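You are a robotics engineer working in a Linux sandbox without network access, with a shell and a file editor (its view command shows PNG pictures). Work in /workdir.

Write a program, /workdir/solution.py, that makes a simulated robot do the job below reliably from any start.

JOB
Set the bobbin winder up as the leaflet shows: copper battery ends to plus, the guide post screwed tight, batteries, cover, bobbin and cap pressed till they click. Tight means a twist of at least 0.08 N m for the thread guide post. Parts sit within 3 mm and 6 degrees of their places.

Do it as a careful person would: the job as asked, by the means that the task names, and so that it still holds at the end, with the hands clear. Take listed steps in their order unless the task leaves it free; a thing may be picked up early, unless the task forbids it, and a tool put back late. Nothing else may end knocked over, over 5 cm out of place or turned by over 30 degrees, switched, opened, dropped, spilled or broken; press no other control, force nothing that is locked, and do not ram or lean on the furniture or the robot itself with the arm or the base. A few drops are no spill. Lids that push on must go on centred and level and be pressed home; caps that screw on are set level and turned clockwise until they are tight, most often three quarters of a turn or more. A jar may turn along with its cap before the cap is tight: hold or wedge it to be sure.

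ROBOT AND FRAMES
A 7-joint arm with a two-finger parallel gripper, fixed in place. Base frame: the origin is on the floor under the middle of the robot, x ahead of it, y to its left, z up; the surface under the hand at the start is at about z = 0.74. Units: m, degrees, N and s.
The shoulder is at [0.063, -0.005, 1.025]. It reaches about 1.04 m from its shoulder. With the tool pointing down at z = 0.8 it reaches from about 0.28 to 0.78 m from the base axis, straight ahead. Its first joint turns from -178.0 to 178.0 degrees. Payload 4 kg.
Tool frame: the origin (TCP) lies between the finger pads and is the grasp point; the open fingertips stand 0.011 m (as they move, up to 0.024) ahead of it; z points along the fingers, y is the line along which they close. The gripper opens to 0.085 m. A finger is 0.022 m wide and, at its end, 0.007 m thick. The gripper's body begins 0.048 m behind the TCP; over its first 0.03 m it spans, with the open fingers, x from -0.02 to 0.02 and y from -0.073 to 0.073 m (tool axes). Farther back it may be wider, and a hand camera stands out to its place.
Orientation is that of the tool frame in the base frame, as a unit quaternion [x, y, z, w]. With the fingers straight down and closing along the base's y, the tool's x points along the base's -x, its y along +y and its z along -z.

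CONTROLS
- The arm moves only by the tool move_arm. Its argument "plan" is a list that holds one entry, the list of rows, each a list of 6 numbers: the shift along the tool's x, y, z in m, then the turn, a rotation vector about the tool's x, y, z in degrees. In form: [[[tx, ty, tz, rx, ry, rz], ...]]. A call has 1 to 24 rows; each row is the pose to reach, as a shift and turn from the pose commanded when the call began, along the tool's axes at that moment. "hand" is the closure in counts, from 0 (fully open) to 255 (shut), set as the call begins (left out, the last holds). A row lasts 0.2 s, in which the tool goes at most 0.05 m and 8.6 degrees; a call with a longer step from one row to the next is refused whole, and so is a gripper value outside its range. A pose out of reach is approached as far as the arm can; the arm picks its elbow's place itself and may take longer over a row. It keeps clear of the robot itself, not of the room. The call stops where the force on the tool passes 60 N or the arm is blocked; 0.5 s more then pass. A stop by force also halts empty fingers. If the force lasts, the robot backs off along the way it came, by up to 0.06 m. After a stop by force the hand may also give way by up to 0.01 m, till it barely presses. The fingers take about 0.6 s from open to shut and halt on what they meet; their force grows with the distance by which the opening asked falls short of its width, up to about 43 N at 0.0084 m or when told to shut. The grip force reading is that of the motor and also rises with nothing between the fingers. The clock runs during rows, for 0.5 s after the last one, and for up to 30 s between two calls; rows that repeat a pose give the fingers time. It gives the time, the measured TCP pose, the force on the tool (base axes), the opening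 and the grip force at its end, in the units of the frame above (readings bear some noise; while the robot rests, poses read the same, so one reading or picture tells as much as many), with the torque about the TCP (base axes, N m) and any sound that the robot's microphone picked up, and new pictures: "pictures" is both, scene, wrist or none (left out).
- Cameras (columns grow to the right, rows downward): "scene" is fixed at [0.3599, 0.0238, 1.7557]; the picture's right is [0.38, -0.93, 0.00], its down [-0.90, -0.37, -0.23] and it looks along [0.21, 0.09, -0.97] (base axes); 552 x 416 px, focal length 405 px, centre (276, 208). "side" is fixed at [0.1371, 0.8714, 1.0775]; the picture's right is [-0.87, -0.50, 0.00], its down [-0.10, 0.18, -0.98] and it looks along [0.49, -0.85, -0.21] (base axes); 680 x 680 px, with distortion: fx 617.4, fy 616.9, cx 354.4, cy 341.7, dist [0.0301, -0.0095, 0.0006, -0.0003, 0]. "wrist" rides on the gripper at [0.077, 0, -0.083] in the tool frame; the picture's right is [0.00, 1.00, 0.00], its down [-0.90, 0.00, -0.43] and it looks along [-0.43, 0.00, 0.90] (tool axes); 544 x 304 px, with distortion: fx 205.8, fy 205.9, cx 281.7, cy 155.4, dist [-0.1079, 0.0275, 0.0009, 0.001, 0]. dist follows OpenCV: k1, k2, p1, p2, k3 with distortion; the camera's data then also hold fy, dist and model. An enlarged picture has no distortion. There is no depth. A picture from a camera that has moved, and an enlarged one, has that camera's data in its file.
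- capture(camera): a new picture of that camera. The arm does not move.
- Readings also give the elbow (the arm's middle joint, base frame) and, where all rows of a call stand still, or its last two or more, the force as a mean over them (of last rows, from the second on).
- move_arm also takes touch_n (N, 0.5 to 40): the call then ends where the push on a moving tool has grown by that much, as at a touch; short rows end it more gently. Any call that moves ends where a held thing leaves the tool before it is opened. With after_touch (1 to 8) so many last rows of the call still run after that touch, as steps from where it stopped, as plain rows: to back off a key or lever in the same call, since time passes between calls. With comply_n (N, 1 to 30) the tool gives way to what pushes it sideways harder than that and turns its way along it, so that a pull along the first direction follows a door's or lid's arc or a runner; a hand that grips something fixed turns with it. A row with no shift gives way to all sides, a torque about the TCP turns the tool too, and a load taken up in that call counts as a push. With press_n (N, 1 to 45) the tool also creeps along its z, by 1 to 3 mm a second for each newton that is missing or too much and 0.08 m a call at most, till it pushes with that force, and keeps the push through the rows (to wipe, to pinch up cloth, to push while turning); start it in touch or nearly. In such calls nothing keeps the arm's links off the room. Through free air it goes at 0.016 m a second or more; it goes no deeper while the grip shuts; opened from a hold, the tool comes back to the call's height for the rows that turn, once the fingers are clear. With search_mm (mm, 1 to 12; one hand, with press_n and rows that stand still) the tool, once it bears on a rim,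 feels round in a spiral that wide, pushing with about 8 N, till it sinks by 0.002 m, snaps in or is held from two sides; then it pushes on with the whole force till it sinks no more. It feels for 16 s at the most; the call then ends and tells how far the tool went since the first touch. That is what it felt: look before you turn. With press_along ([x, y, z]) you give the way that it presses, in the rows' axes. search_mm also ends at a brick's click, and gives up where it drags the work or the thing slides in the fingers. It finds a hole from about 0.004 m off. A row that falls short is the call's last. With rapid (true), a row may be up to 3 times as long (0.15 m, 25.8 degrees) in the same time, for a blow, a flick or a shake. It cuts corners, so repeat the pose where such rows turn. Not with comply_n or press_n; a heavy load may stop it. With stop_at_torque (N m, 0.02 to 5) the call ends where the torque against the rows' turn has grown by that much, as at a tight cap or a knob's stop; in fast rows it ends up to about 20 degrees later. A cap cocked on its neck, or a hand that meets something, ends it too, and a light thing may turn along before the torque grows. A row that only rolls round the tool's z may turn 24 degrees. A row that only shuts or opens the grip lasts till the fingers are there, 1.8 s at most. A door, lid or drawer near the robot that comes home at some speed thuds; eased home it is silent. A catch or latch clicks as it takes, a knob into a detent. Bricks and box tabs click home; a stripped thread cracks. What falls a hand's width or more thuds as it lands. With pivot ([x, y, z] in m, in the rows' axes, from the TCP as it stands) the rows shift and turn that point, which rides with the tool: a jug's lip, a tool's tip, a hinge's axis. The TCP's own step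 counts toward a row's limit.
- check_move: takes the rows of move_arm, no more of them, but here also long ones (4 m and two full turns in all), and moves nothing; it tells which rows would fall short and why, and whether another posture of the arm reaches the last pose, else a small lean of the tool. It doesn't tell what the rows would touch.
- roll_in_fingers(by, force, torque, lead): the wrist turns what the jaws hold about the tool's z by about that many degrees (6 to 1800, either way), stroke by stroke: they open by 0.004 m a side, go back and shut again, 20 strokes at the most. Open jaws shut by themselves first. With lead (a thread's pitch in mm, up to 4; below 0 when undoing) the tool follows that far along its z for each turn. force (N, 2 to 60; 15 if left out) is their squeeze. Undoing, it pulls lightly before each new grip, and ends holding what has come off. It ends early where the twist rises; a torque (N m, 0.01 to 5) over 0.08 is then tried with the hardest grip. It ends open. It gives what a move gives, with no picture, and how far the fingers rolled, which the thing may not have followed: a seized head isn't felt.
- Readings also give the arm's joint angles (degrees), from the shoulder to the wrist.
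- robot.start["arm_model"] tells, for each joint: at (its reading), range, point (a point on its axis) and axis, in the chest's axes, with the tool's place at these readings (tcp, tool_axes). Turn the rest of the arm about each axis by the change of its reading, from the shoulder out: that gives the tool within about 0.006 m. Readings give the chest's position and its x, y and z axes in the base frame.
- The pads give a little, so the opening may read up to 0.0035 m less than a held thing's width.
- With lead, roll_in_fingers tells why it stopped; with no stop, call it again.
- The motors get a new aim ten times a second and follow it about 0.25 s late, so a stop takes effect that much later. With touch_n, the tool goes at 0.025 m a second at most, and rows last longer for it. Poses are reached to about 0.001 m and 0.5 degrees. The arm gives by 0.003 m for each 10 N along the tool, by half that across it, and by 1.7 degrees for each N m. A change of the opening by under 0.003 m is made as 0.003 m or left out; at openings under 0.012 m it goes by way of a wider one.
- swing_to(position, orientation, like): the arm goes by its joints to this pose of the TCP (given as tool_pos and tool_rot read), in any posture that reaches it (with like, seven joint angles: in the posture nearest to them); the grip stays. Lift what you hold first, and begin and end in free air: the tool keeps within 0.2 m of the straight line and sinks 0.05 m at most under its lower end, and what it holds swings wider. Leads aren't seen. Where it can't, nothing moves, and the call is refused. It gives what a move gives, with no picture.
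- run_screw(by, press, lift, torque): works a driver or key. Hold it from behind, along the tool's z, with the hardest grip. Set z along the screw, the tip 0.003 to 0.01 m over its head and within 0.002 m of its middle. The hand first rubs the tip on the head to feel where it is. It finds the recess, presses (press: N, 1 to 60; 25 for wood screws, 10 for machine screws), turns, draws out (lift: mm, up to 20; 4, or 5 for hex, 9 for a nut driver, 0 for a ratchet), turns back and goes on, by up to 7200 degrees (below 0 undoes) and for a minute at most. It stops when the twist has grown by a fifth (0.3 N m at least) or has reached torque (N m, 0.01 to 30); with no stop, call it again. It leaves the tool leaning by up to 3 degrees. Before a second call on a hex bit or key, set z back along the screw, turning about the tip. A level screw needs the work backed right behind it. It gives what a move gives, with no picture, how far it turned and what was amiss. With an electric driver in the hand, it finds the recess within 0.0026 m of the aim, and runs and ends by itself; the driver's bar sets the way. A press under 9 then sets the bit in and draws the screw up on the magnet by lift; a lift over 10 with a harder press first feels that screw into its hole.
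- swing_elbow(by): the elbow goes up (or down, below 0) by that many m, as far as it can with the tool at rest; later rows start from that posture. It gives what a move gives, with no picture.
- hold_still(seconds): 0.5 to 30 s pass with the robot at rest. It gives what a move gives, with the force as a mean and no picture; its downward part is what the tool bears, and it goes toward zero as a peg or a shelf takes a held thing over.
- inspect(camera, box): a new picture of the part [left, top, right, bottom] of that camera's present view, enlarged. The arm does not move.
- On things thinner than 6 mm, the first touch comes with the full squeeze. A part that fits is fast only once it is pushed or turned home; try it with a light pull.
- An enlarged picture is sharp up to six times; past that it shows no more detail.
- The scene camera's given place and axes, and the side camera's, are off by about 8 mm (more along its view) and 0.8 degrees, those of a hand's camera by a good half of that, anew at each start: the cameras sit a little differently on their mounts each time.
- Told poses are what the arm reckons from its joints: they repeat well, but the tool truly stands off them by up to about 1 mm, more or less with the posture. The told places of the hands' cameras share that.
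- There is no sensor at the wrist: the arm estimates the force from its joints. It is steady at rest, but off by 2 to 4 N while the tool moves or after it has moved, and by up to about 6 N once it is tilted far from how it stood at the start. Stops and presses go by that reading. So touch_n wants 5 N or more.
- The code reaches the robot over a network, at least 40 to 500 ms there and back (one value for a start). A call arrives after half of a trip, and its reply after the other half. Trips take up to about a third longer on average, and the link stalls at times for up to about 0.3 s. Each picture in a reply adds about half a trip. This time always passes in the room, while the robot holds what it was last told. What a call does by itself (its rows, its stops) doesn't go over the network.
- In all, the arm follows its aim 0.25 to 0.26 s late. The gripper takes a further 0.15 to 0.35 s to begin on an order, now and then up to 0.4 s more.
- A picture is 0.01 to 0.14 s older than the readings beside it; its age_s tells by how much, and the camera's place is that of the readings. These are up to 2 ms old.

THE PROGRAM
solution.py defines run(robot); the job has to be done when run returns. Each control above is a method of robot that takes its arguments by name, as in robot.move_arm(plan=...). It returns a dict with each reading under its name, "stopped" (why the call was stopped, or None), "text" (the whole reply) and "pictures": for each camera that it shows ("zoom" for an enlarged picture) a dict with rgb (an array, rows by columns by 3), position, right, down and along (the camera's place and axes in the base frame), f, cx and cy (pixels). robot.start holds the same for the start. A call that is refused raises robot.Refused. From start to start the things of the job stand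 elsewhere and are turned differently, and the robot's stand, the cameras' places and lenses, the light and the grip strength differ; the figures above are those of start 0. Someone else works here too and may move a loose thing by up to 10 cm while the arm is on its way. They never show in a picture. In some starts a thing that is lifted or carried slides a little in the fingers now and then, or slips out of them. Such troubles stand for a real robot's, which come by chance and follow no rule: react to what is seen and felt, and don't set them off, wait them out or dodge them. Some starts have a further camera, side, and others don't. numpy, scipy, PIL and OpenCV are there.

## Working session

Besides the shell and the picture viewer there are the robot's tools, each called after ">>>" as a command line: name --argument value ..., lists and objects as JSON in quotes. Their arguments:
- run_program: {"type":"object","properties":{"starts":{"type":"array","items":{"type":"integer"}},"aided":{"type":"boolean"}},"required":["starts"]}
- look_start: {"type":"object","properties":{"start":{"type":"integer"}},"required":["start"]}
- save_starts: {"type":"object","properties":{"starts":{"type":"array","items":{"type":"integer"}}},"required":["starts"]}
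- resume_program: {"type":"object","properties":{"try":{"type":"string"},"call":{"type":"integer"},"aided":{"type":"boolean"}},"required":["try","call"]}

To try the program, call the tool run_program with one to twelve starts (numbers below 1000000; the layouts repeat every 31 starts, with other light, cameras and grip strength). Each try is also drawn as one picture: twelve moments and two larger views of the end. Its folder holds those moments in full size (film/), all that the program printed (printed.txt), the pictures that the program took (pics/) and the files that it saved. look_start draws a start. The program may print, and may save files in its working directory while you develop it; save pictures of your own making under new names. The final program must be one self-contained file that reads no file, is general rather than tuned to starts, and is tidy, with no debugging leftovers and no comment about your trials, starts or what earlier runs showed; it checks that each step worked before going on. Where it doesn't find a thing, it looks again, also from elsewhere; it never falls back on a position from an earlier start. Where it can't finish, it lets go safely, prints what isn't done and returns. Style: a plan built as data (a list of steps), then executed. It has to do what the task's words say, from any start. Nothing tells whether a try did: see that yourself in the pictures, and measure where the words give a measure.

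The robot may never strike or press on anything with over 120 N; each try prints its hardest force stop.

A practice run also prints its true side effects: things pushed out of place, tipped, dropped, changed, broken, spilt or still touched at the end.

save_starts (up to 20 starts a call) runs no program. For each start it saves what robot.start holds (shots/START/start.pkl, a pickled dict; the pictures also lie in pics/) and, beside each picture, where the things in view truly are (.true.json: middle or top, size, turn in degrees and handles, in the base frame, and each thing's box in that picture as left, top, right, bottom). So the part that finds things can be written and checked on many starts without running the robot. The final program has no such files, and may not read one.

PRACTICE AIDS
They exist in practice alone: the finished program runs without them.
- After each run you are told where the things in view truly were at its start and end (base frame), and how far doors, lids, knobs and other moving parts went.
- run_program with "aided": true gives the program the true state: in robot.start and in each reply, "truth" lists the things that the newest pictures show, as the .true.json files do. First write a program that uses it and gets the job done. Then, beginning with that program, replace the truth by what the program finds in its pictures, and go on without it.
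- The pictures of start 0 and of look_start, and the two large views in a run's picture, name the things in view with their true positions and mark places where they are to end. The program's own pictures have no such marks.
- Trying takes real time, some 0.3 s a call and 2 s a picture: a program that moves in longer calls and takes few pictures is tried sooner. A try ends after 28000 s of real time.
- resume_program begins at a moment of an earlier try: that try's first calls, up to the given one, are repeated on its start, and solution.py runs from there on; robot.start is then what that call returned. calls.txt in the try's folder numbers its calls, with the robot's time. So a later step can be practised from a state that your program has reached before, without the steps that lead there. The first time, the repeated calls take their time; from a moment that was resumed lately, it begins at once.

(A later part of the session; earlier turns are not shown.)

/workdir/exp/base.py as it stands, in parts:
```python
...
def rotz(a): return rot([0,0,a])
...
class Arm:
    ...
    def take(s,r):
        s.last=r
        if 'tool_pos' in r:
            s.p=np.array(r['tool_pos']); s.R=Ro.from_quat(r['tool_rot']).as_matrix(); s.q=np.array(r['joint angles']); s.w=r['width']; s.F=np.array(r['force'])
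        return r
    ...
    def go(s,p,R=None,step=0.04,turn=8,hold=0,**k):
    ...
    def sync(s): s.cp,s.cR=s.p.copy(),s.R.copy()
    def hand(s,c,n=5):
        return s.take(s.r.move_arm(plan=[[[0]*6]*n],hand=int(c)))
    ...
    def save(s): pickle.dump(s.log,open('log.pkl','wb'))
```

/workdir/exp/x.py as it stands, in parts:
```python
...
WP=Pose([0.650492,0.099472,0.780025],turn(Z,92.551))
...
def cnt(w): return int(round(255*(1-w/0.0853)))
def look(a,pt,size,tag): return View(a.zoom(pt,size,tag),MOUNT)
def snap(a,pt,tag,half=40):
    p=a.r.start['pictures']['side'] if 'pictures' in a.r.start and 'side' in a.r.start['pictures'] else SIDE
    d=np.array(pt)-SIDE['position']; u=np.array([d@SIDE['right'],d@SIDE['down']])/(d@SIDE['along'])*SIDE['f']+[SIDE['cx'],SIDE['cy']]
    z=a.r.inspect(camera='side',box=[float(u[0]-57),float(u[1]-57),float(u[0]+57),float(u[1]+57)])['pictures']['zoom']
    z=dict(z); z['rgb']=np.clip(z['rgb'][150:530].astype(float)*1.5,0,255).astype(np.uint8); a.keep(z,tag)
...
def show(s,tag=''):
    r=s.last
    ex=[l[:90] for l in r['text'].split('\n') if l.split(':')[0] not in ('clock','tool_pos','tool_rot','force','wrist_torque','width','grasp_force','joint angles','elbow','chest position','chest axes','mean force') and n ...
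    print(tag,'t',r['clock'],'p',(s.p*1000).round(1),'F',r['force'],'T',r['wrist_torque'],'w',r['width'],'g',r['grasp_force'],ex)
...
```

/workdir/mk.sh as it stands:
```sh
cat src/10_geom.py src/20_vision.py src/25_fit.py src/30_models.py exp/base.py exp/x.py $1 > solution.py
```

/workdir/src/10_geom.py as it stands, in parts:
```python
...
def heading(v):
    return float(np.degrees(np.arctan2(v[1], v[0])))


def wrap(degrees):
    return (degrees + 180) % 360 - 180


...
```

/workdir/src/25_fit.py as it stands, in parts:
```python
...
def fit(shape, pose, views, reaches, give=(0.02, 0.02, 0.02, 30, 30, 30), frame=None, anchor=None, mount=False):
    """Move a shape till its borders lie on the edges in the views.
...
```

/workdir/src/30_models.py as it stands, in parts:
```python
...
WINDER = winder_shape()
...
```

View /workdir/v/a.png

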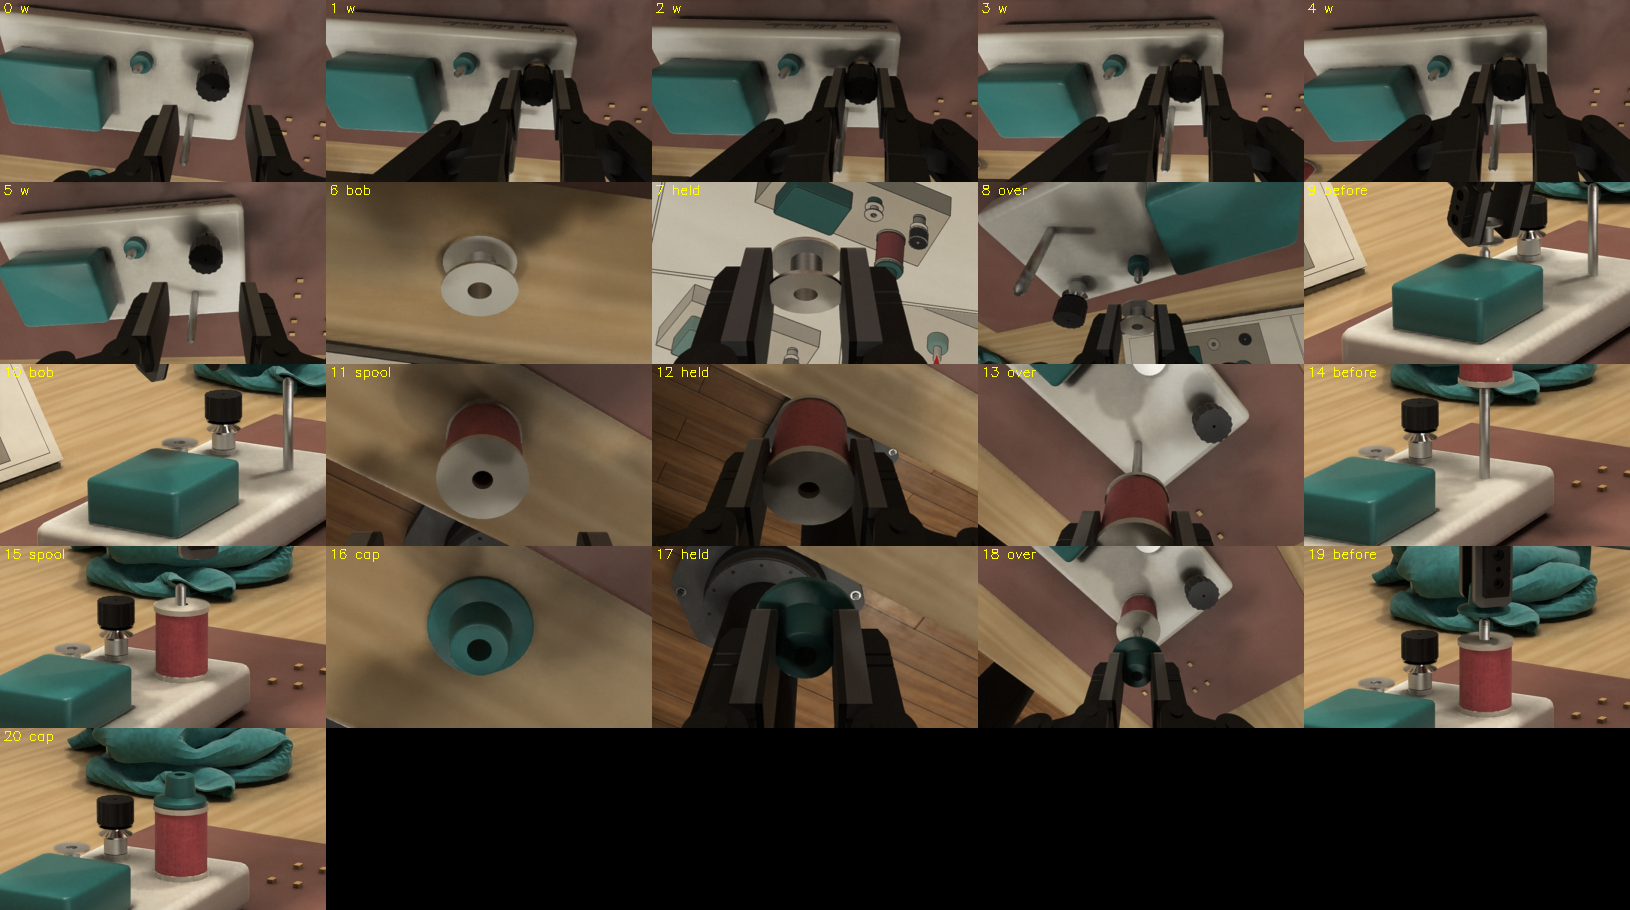

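```bash
cd /workdir
grep -n "roll\|inspect" runs/008_start0/calls.txt | tail -8; df -h /workdir | tail -1; cat > exp/e7.py <<'E'
def run(robot):
    a=Arm(robot)
    for rows in ([[0,0,-0.1,0,0,0],[0,0.1,-0.1,0,0,90]],[[0,0,-0.1,0,0,0],[0.3,0,-0.1,0,0,0]],[[0,0,-0.1,0,0,0],[0,0,-0.1,0,0,-90],[0,0,-0.1,0,0,-179],[0,0,-0.1,0,0,100]]):
        r=robot.check_move(plan=[rows]); print({k:v for k,v in r.items() if k!='pictures'})
    c=a.p.copy(); R0=a.R.copy(); S=WP([-0.066,-0.026,0.02])
    def rows(R1,step,dz=0,**k):
        a.sync(); r=a.go([c[0],c[1],a.p[2]+dz],R1,turn=step,**k); return r
    total=0
    for i in range(14):
        h0=heading(a.R[:,1])
        r=rows(rotz(-100)@R0,8,dz=-0.0003,stop_at_torque=0.15); d=wrap(h0-heading(a.R[:,1])); total+=d; a.show(f'stroke {i} {d:.1f} total {total:.0f}')
        a.hand(cnt(0.03),2)
        a.sync(); a.go([c[0],c[1],a.p[2]],R0); a.hand(cnt(0.018),2)
        if d<40: break
    snap(a,S,'s'); a.show('gripped 18')
    for i in range(2):
        r=a.take(robot.roll_in_fingers(by=25,torque=0.15,force=25)); a.show(f'roll {heading(a.R[:,1])}')
    a.hand(255,2)
    for i in range(8):
        a.sync(); a.go(a.p,rotz(-5)@a.R,turn=0.5); a.show(f'force {heading(a.R[:,1]):.1f}')
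        v=look(a,WP([-0.03,0,0]),0.14,'w'); W=fit(WINDER,WP,[v],(5,3,2,1,.5),give=(.01,.01,.0005,.05,.05,10)); print(heading(W.R[:,0]))
    a.hand(cnt(0.03),2); a.sync(); a.go(a.p+Z*0.05); robot.capture(camera='wrist')
    a.save()
E
sh mk.sh exp/e7.py
```

```text
111:111 182.2 s inspect
114:114 184.4 s inspect
116:116 187.8 s inspect
117:117 236.9 s roll_in_fingers
118:118 237.0 s inspect
119:119 277.1 s roll_in_fingers
120:120 277.2 s inspect
123:123 281.0 s inspect
/dev/vda        252G  1.7G   80G   3% /
```

>>> resume_program --try "runs/008_start0" --call 115 --aided true

```text
start 0: the program ran to its end; ended at 241 s after 34 calls; force stops 0; side effects: none; picture: runs/010_start0/film.png
truly, at the start (base frame, m): bobbin winder middle [0.651, 0.1, 0.791], turned 92.0 degrees; winding spool middle [0.483, 0.329, 0.761], turned -88.0 degrees; battery middle [0.563, -0.07, 0.756], turned -90.0 degrees; battery middle [0.613, -0.07, 0.756], turned -90.0 degrees; battery cover middle [0.479, 0.0, 0.752], turned 8.0 degrees; thread guide post middle [0.523, 0.21, 0.76], turned 43.0 degrees; empty bobbin middle [0.792, 0.28, 0.746], turned -134.0 degrees; spool cap middle [0.489, 0.146, 0.748], turned -125.0 degrees; bobbin winder board middle [0.637, 0.12, 0.746], turned -90.0 degrees
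truly, at the end (base frame, m): bobbin winder middle [0.65, 0.098, 0.791], turned 93.0 degrees; winding spool middle [0.483, 0.329, 0.761], turned -88.0 degrees; battery middle [0.632, 0.146, 0.79], turned 93.0 degrees; battery middle [0.658, 0.147, 0.79], turned 92.0 degrees; battery cover middle [0.645, 0.146, 0.791], turned -87.0 degrees; thread guide post middle [0.679, 0.034, 0.801], turned -141.0 degrees; empty bobbin middle [0.792, 0.28, 0.746], turned -134.0 degrees; spool cap middle [0.489, 0.146, 0.748], turned -125.0 degrees; bobbin winder board middle [0.637, 0.12, 0.746], turned -90.0 degrees; bobbin winder leaflet middle [0.929, 0.212, 0.873], turned -93.0 degrees; teal t-shirt middle [0.847, -0.321, 0.768], its own corners (two of the hem, then the upper outer ends) [[0.784, -0.303, 0.742], [0.813, -0.39, 0.742], [0.843, -0.417, 0.741], [0.803, -0.239, 0.741]], the middle of its top edge [0.947, -0.342, 0.742], 20% lying open
, {'name': 'spool cap', 'centre': [0.489, 0.146, 0.748], 'size': [0.03, 0.029, 0.016], 'yaw': -125.0, 'tilt': 0, 'foot_top_z': [0.74, 0.756]}, {'name': 'bobbin winder board', 'centre': [0.637, 0.12, 0.746], 'size': [0.54, 0.24, 0.012], 'yaw': -90.0, 'tilt': 0, 'foot_top_z': [0.74, 0.752]}, {'name': 'bobbin winder leaflet', 'centre': [0.929, 0.212, 0.873], 'size': [0.42, 0.193, 0.265], 'yaw': -93.0, 'tilt': 0, 'foot_top_z': [0.74, 1.005]}, {'name': 'teal t-shirt', 'centre': [0.847, -0.321, 0.768], 'corners': [[0.756, -0.243, 0.753], [0.831, -0.432, 0.751], [0.964, -0.369, 0.747], [0.852, -0.221, 0.778]], 'top_z': 0.813, 'own_corners': [[0.784, -0.303, 0.742], [0.813, -0.39, 0.742], [0.843, -0.417, 0.741], [0.803, -0.239, 0.741]], 'lies_open': 0.2, 'neck': [0.947, -0.342, 0.742]}]}
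stroke 0 100.2 total 100 t 191.3 p [679.3  34.2 829.6] F [-0.7, 1.7, -0.5] T [-0.07, -0.23, 0.05] w 0.0211 g 43.0 []
stroke 1 27.6 total 128 t 198.9 p [679.6  33.9 830. ] F [0.4, -0.7, -0.1] T [-0.18, 0.02, -0.11] w 0.022 g 16.8 ['stopped in row 5: the torque grew by the amount asked; the commanded pose is now the measu']
gripped 18 t 202.9 p [679.6  33.9 829.5] F [0.3, -0.4, 0.2] T [-0.17, 0.28, 0.19] w 0.0216 g 16.4 []
roll -114.95786307865069 t 208.6 p [679.6  33.7 829.5] F [-0.1, -0.2, 0.9] T [-0.01, -0.05, -0.06] w 0.0323 g 0.0 ['fingers rolled: 25.0', 'strokes: 1']
roll -140.05426321612356 t 214.4 p [679.4  33.7 830.5] F [-0.1, 0.6, -0.5] T [-0.19, 0.24, -0.14] w 0.0321 g 0.0 ['fingers rolled: 25.0', 'strokes: 1']
force -145.0 t 218.5 p [679.4  33.7 830.5] F [0.5, -0.6, -0.5] T [-0.04, 0.31, -0.08] w 0.0216 g 42.5 []
93.6074704972623
force -149.6 t 221.5 p [679.3  33.7 830.5] F [-0.8, -0.8, 0.3] T [-0.05, -0.33, -0.17] w 0.0216 g 42.7 []
93.66997189539354
force -155.0 t 224.5 p [679.3  33.7 830.5] F [0.2, -0.8, -0.4] T [0.04, 0.14, -0.11] w 0.0216 g 43.1 []
93.11433411190328
force -159.6 t 227.3 p [679.3  33.7 830.4] F [-0.2, 0.1, -0.3] T [-0.27, 0.21, -0.04] w 0.0216 g 43.1 []
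92.8159557227614
force -164.7 t 230.1 p [679.3  33.7 830.4] F [0.1, -0.8, -0.8] T [-0.21, 0.17, -0.1] w 0.0216 g 42.8 []
92.6221117271982
force -169.7 t 232.9 p [679.2  33.7 830.4] F [-0.8, -0.9, -1.3] T [-0.24, 0.13, -0.06] w 0.0216 g 43.2 []
93.05025326464657
force -174.6 t 235.8 p [679.2  33.7 830.4] F [-0.2, -0.2, -1.4] T [-0.17, 0.16, -0.07] w 0.0216 g 43.0 []
93.1400243675523
force -179.8 t 238.6 p [679.2  33.7 830.4] F [0.2, 0.7, -0.5] T [-0.38, 0.3, -0.17] w 0.0216 g 42.8 []
93.21436883448946
```

```bash
cd /workdir; R=$(ls -d runs/*|tail -1); echo $R; cut -c1-700 $R/printed.txt | head -3;  cut -c1-230 $R/printed.txt | tail -n +4 | head -22
```

```text
runs/010_start0
{'stopped': None, 'text': 'every row is in reach', 'every row is in reach': '', 'truth': [{'name': 'bobbin winder', 'centre': [0.65, 0.099, 0.791], 'size': [0.19, 0.1, 0.084], 'yaw': 93.0, 'tilt': 0, 'foot_top_z': [0.749, 0.833]}, {'name': 'winding spool', 'centre': [0.483, 0.329, 0.761], 'size': [0.032, 0.03, 0.042], 'yaw': -88.0, 'tilt': 0, 'foot_top_z': [0.74, 0.782]}, {'name': 'battery', 'centre': [0.632, 0.146, 0.79], 'size': [0.05, 0.014, 0.015], 'yaw': 93.0, 'tilt': 13, 'foot_top_z': [0.782, 0.799]}, {'name': 'battery', 'centre': [0.658, 0.147, 0.79], 'size': [0.05, 0.014, 0.015], 'yaw': 93.0, 'tilt': 9, 'foot_top_z': [0.782, 0.799]}, {'name': 'battery cover', 'centre': [0.645, 0.146,
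{'stopped': None, 'text': 'would fall short: row 2 (row 2: joint 4 at its end (1 is at the shoulder); short by 0.215 m and 0.0 degrees; no clear posture reaches the last pose from here)', 'would fall short': 'row 2 (row 2: joint 4 at its end (1 is at the shoulder); short by 0.215 m and 0.0 degrees; no clear posture reaches the last pose from here)', 'truth': [{'name': 'bobbin winder', 'centre': [0.65, 0.099, 0.791], 'size': [0.19, 0.1, 0.084], 'yaw': 93.0, 'tilt': 0, 'foot_top_z': [0.749, 0.833]}, {'name': 'winding spool', 'centre': [0.483, 0.329, 0.761], 'size': [0.032, 0.03, 0.042], 'yaw': -88.0, 'tilt': 0, 'foot_top_z': [0.74, 0.782]}, {'name': 'battery', 'centre': [0.632, 0.146, 0.79], '
{'stopped': None, 'text': 'every row is in reach', 'every row is in reach': '', 'truth': [{'name': 'bobbin winder', 'centre': [0.65, 0.099, 0.791], 'size': [0.19, 0.1, 0.084], 'yaw': 93.0, 'tilt': 0, 'foot_top_z': [0.749, 0.833]}, {'name': 'winding spool', 'centre': [0.483, 0.329, 0.761], 'size': [0.032, 0.03, 0.042], 'yaw': -88.0, 'tilt': 0, 'foot_top_z': [0.74, 0.782]}, {'name': 'battery', 'centre': [0.632, 0.146, 0.79], 'size': [0.05, 0.014, 0.015], 'yaw': 93.0, 'tilt': 13, 'foot_top_z': [0.782, 0.799]}, {'name': 'battery', 'centre': [0.658, 0.147, 0.79], 'size': [0.05, 0.014, 0.015], 'yaw': 93.0, 'tilt': 9, 'foot_top_z': [0.782, 0.799]}, {'name': 'battery cover', 'centre': [0.645, 0.146,
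stroke 0 100.2 total 100 t 191.3 p [679.3  34.2 829.6] F [-0.7, 1.7, -0.5] T [-0.07, -0.23, 0.05] w 0.0211 g 43.0 []
stroke 1 27.6 total 128 t 198.9 p [679.6  33.9 830. ] F [0.4, -0.7, -0.1] T [-0.18, 0.02, -0.11] w 0.022 g 16.8 ['stopped in row 5: the torque grew by the amount asked; the commanded pose is now the measu']
gripped 18 t 202.9 p [679.6  33.9 829.5] F [0.3, -0.4, 0.2] T [-0.17, 0.28, 0.19] w 0.0216 g 16.4 []
roll -114.95786307865069 t 208.6 p [679.6  33.7 829.5] F [-0.1, -0.2, 0.9] T [-0.01, -0.05, -0.06] w 0.0323 g 0.0 ['fingers rolled: 25.0', 'strokes: 1']
roll -140.05426321612356 t 214.4 p [679.4  33.7 830.5] F [-0.1, 0.6, -0.5] T [-0.19, 0.24, -0.14] w 0.0321 g 0.0 ['fingers rolled: 25.0', 'strokes: 1']
force -145.0 t 218.5 p [679.4  33.7 830.5] F [0.5, -0.6, -0.5] T [-0.04, 0.31, -0.08] w 0.0216 g 42.5 []
93.6074704972623
force -149.6 t 221.5 p [679.3  33.7 830.5] F [-0.8, -0.8, 0.3] T [-0.05, -0.33, -0.17] w 0.0216 g 42.7 []
93.66997189539354
force -155.0 t 224.5 p [679.3  33.7 830.5] F [0.2, -0.8, -0.4] T [0.04, 0.14, -0.11] w 0.0216 g 43.1 []
93.11433411190328
force -159.6 t 227.3 p [679.3  33.7 830.4] F [-0.2, 0.1, -0.3] T [-0.27, 0.21, -0.04] w 0.0216 g 43.1 []
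92.8159557227614
force -164.7 t 230.1 p [679.3  33.7 830.4] F [0.1, -0.8, -0.8] T [-0.21, 0.17, -0.1] w 0.0216 g 42.8 []
92.6221117271982
force -169.7 t 232.9 p [679.2  33.7 830.4] F [-0.8, -0.9, -1.3] T [-0.24, 0.13, -0.06] w 0.0216 g 43.2 []
93.05025326464657
force -174.6 t 235.8 p [679.2  33.7 830.4] F [-0.2, -0.2, -1.4] T [-0.17, 0.16, -0.07] w 0.0216 g 43.0 []
93.1400243675523
force -179.8 t 238.6 p [679.2  33.7 830.4] F [0.2, 0.7, -0.5] T [-0.38, 0.3, -0.17] w 0.0216 g 42.8 []
93.21436883448946
```

```bash
cd /workdir && ls && cat src/10_geom.py src/20_vision.py
```

```text
exp
mk.sh
pics
runs
shots
solution.py
src
start0
tools
v
import itertools

import cv2
import numpy as np
from scipy.spatial.transform import Rotation

MM = 0.001
X, Y, Z = np.eye(3)


# ---------------------------------------------------------------- geometry

def unit(v):
    v = np.asarray(v, float)
    return v / np.maximum(np.linalg.norm(v, axis=-1, keepdims=True), 1e-12)


def turn(axis, degrees):
    """The rotation matrix for a turn about an axis."""
    return Rotation.from_rotvec(unit(axis) * np.radians(degrees)).as_matrix()


def turn_of(R):
    """The rotation vector of a matrix, in degrees."""
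    return Rotation.from_matrix(R).as_rotvec(degrees=True)


def angle(a, b):
    return float(np.degrees(np.arccos(np.clip(unit(a) @ unit(b), -1, 1))))


def heading(v):
    return float(np.degrees(np.arctan2(v[1], v[0])))


def wrap(degrees):
    return (degrees + 180) % 360 - 180


def align(a, b):
    """The smallest rotation that takes direction a to direction b."""
    axis = np.cross(a, b)
    if np.linalg.norm(axis) < 1e-9:
        axis = np.cross(a, X if abs(a[0]) < 0.9 else Y)
    return turn(axis, angle(a, b))


class Pose:
    """A rigid placement: position p and axes R."""

    def __init__(self, p=(0, 0, 0), R=None):
        self.p = np.array(p, float)
        self.R = np.eye(3) if R is None else np.array(R, float)

    def __matmul__(self, other):
        return Pose(self(other.p), self.R @ other.R)

    def __call__(self, points):
        return np.asarray(points) @ self.R.T + self.p

    @property
    def inv(self):
        return Pose(-self.R.T @ self.p, self.R.T)

    @property
    def axis(self):
        return self.R[:, 2]

    def moved(self, shift):
        return Pose(self.p + shift, self.R)

    def turned(self, R, about=None):
        about = self.p if about is None else about
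        return Pose(about + R @ (self.p - about), R @ self.R)


# ---------------------------------------------------------------- shapes and their outlines in a picture

# Each paint is the mix of log red, green and blue in which it stands out from what is around it.
PAINTS = {
    "ground": (0, 0, 0), "chrome": (0, 0, 0), "teal": (-1, 0.6, 0.4), "blue": (-1, 0, 1),
    "copper": (1, -0.2, -0.8), "red": (1.2, -1.4, 0.2), "black": (-0.33, -0.33, -0.33),
    "white": (-0.3, 0, 0.8), "steel": (-1, 0, 1.2),
}
PAINT_NAMES = list(PAINTS)
PAINT_MIX = np.array(list(PAINTS.values()), np.float32)
CHROME = PAINT_NAMES.index("chrome")


def lathe(paint, *profile, at=(0, 0)):
    """A convex turned piece from (radius, height) pairs in mm."""
    a = np.linspace(0, 2 * np.pi, 48, endpoint=False)
    rings = [np.c_[at[0] + r * np.cos(a), at[1] + r * np.sin(a), np.full_like(a, z)] for r, z in profile]
    return np.vstack(rings) * MM, PAINT_NAMES.index(paint)


def block(paint, xs, ys, zs, rounding=0.0):
    """A box piece from its ranges in mm, with rounded edges if asked."""
    low, high = np.sort([xs, ys, zs]).T
    signs = np.array(list(itertools.product((-1, 1), repeat=3)))
    corners = (low + high) / 2 + signs * ((high - low) / 2 - rounding)
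    if rounding:
        octant = unit([v for v in itertools.product(range(5), repeat=3) if sum(v) == 4])
        corners = (corners[:, None] + rounding * signs[:, None] * octant).reshape(-1, 3)
    return corners * MM, PAINT_NAMES.index(paint)


class Shape:
    """A thing as a union of painted convex pieces that are stacked along its z."""

    def __init__(self, *pieces):
        self.points = np.vstack([points for points, _ in pieces])
        self.first = np.cumsum([0] + [len(points) for points, _ in pieces])
        self.paints = np.array([paint for _, paint in pieces] + [0])
        self.low = np.array([points.min(0) for points, _ in pieces])
        self.high = np.array([points.max(0) for points, _ in pieces])
        self.radius = np.linalg.norm(self.points, axis=1).max()

    def outline(self, pose, view, spacing):
        """Points along the paint borders that the view shows, about `spacing` pixels apart."""
        eye = pose.inv(view.camera.p)
        gap = np.abs(np.clip(eye, self.low, self.high) - eye)
        order = np.lexsort((-np.hypot(gap[:, 0], gap[:, 1]), -gap[:, 2].round(6)))
        pixels, depth = view.project(pose(self.points))
        pixels = np.clip(pixels, -5000, 5000)
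        labels = np.full(view.size[::-1], -1, np.int16)
        rows = []
        for k in order if depth.min() > 0.02 else ():
            own = pixels[self.first[k]:self.first[k + 1]].astype(np.float32)
            hull = self.first[k] + cv2.convexHull(own, returnPoints=False)[:, 0]
            cv2.fillConvexPoly(labels, (pixels[hull] * 16).round().astype(np.int32), int(k), shift=4)
            after = np.roll(hull, -1)
            ends = np.cumsum(np.linalg.norm(pixels[after] - pixels[hull], axis=1))
            at = np.arange(spacing / 2, ends[-1], spacing)
            i = np.searchsorted(ends, at)
            begin = np.r_[0, ends][i]
            rows.append(np.c_[np.full(len(at), k), hull[i], after[i], (at - begin) / (ends[i] - begin)])
        rows = np.vstack(rows) if rows else np.zeros((0, 4))
        piece, a, b = rows[:, :3].astype(int).T
        local = self.points[a] + rows[:, 3:] * (self.points[b] - self.points[a])
        pixel, _ = view.project(pose(local))
        normal = unit(pixels[b] - pixels[a])[:, ::-1] * (1, -1)
        inner, outer = (labels[tuple(np.clip((pixel + side * normal).round().astype(int), 0,
                                             np.array(view.size) - 1).T[::-1])] for side in (-1.5, 1.5))
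        keep = (inner == piece) & (self.paints[outer] != self.paints[piece]) & view.shows(pose(local))
        paints = self.paints[piece], self.paints[outer]
        mix = PAINT_MIX[paints[0]] - PAINT_MIX[paints[1]]
        mix[(paints[0] == CHROME) & (paints[1] == 0)] = 0
        return Outline(local[keep], pixel[keep], normal[keep], mix[keep], rows[keep])


class Outline:
    """Border points: place on the shape, pixel, outward normal and the colour step to expect."""

    def __init__(self, local, pixel, normal, mix, rows):
        self.local, self.pixel, self.normal, self.mix, self.rows = local, pixel, normal, mix, rows

    def __len__(self):
        return len(self.local)


class View:
    """An enlarged picture. `mount` is the camera's error; `blocks` are (pose, low, high) boxes in front of it."""

    def __init__(self, picture, mount=None, blocks=()):
        self.rgb = cv2.GaussianBlur(np.asarray(picture["rgb"], np.float32), (0, 0), 0.7)
        self.size = self.rgb.shape[1::-1]
        axes = Rotation.from_matrix(np.c_[picture["right"], picture["down"], picture["along"]]).as_matrix()
        self.told = Pose(picture["position"], axes)
        self.mount = mount or Pose()
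        self.f = picture["f"]
        self.centre = np.array([picture["cx"], picture["cy"]]) - 0.5
        self.blocks = blocks

    @property
    def camera(self):
        return self.told @ self.mount

    def project(self, points):
        seen = self.camera.inv(points)
        depth = seen[..., 2]
        return seen[..., :2] / np.maximum(depth, 1e-3)[..., None] * self.f + self.centre, depth

    def on_level(self, pixel, height):
        """Where the ray through a pixel meets a level plane."""
        camera = self.camera
        ray = camera.R @ np.r_[(pixel - self.centre) / self.f, 1]
        return camera.p + ray * (height - camera.p[2]) / ray[2]

    def scale(self, point):
        """Pixels per metre at a point."""
        return self.f / max(self.project(point)[1], 0.02)

    def shows(self, points):
        """Which points are in the picture and not behind a block."""
        pixel, depth = self.project(points)
        free = (depth > 0) & np.all((pixel > 3) & (pixel < np.array(self.size) - 4), axis=-1)
        for pose, low, high in self.blocks:
            eye = pose.inv(self.camera.p)
            ray = pose.inv(points) - eye + 1e-9
            t0, t1 = (low - eye) / ray, (high - eye) / ray
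            enter, leave = np.minimum(t0, t1).max(-1), np.maximum(t0, t1).min(-1)
            free &= ~((enter < leave) & (enter < 1) & (leave > 0))
        return free

    def sample(self, pixels):
        pixels = pixels.astype(np.float32)
        return cv2.remap(self.rgb, pixels[..., 0], pixels[..., 1], cv2.INTER_LINEAR, borderMode=cv2.BORDER_REPLICATE)

    def edges(self, outline, reach):
        """Look up to `reach` pixels along each normal for the expected step: its offset and how clear it is."""
        pad = 3
        n = int(np.ceil(reach)) + pad
        steps = np.arange(-n, n + 1)
        line = outline.pixel[:, None] + steps[None, :, None] * outline.normal[:, None]
        along = outline.normal[:, None, ::-1] * (1, -1)
        colours = sum(self.sample(line + s * along) for s in (-1.5, 0, 1.5)) / 3
        logs = np.log(colours + 10)
        drop = logs[:, :-4] - logs[:, 4:]
        step = np.einsum("ijk,ik->ij", drop, outline.mix)
        plain = ~outline.mix.any(1)
        step[plain] = 0.4 * np.linalg.norm(drop[plain], axis=-1)
        peak = (step[:, 1:-1] >= step[:, :-2]) & (step[:, 1:-1] > step[:, 2:])
        near = np.exp(-0.5 * (steps[pad:-pad] / max(reach, 2)) ** 2)
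        merit = np.where(peak, np.sqrt(np.clip(step[:, 1:-1], 0, 0.6)), 0) * near
        best = merit.argmax(1) + pad
        each = np.arange(len(best))
        clear = np.where(merit.max(1) > 0, np.clip((step[each, best - 2] - 0.03) / 0.12, 0, 1), 0)
        around = colours[each[:, None], best[:, None] + np.arange(-pad, pad + 1)]
        slope = np.maximum(np.einsum("ijk,ik->ij", np.diff(around, axis=1), around[:, -1] - around[:, 0]), 0) ** 2
        fine = slope @ np.arange(0.5 - pad, pad) / (slope.sum(1) + 1e-9)
        return steps[best] + fine, clear
```

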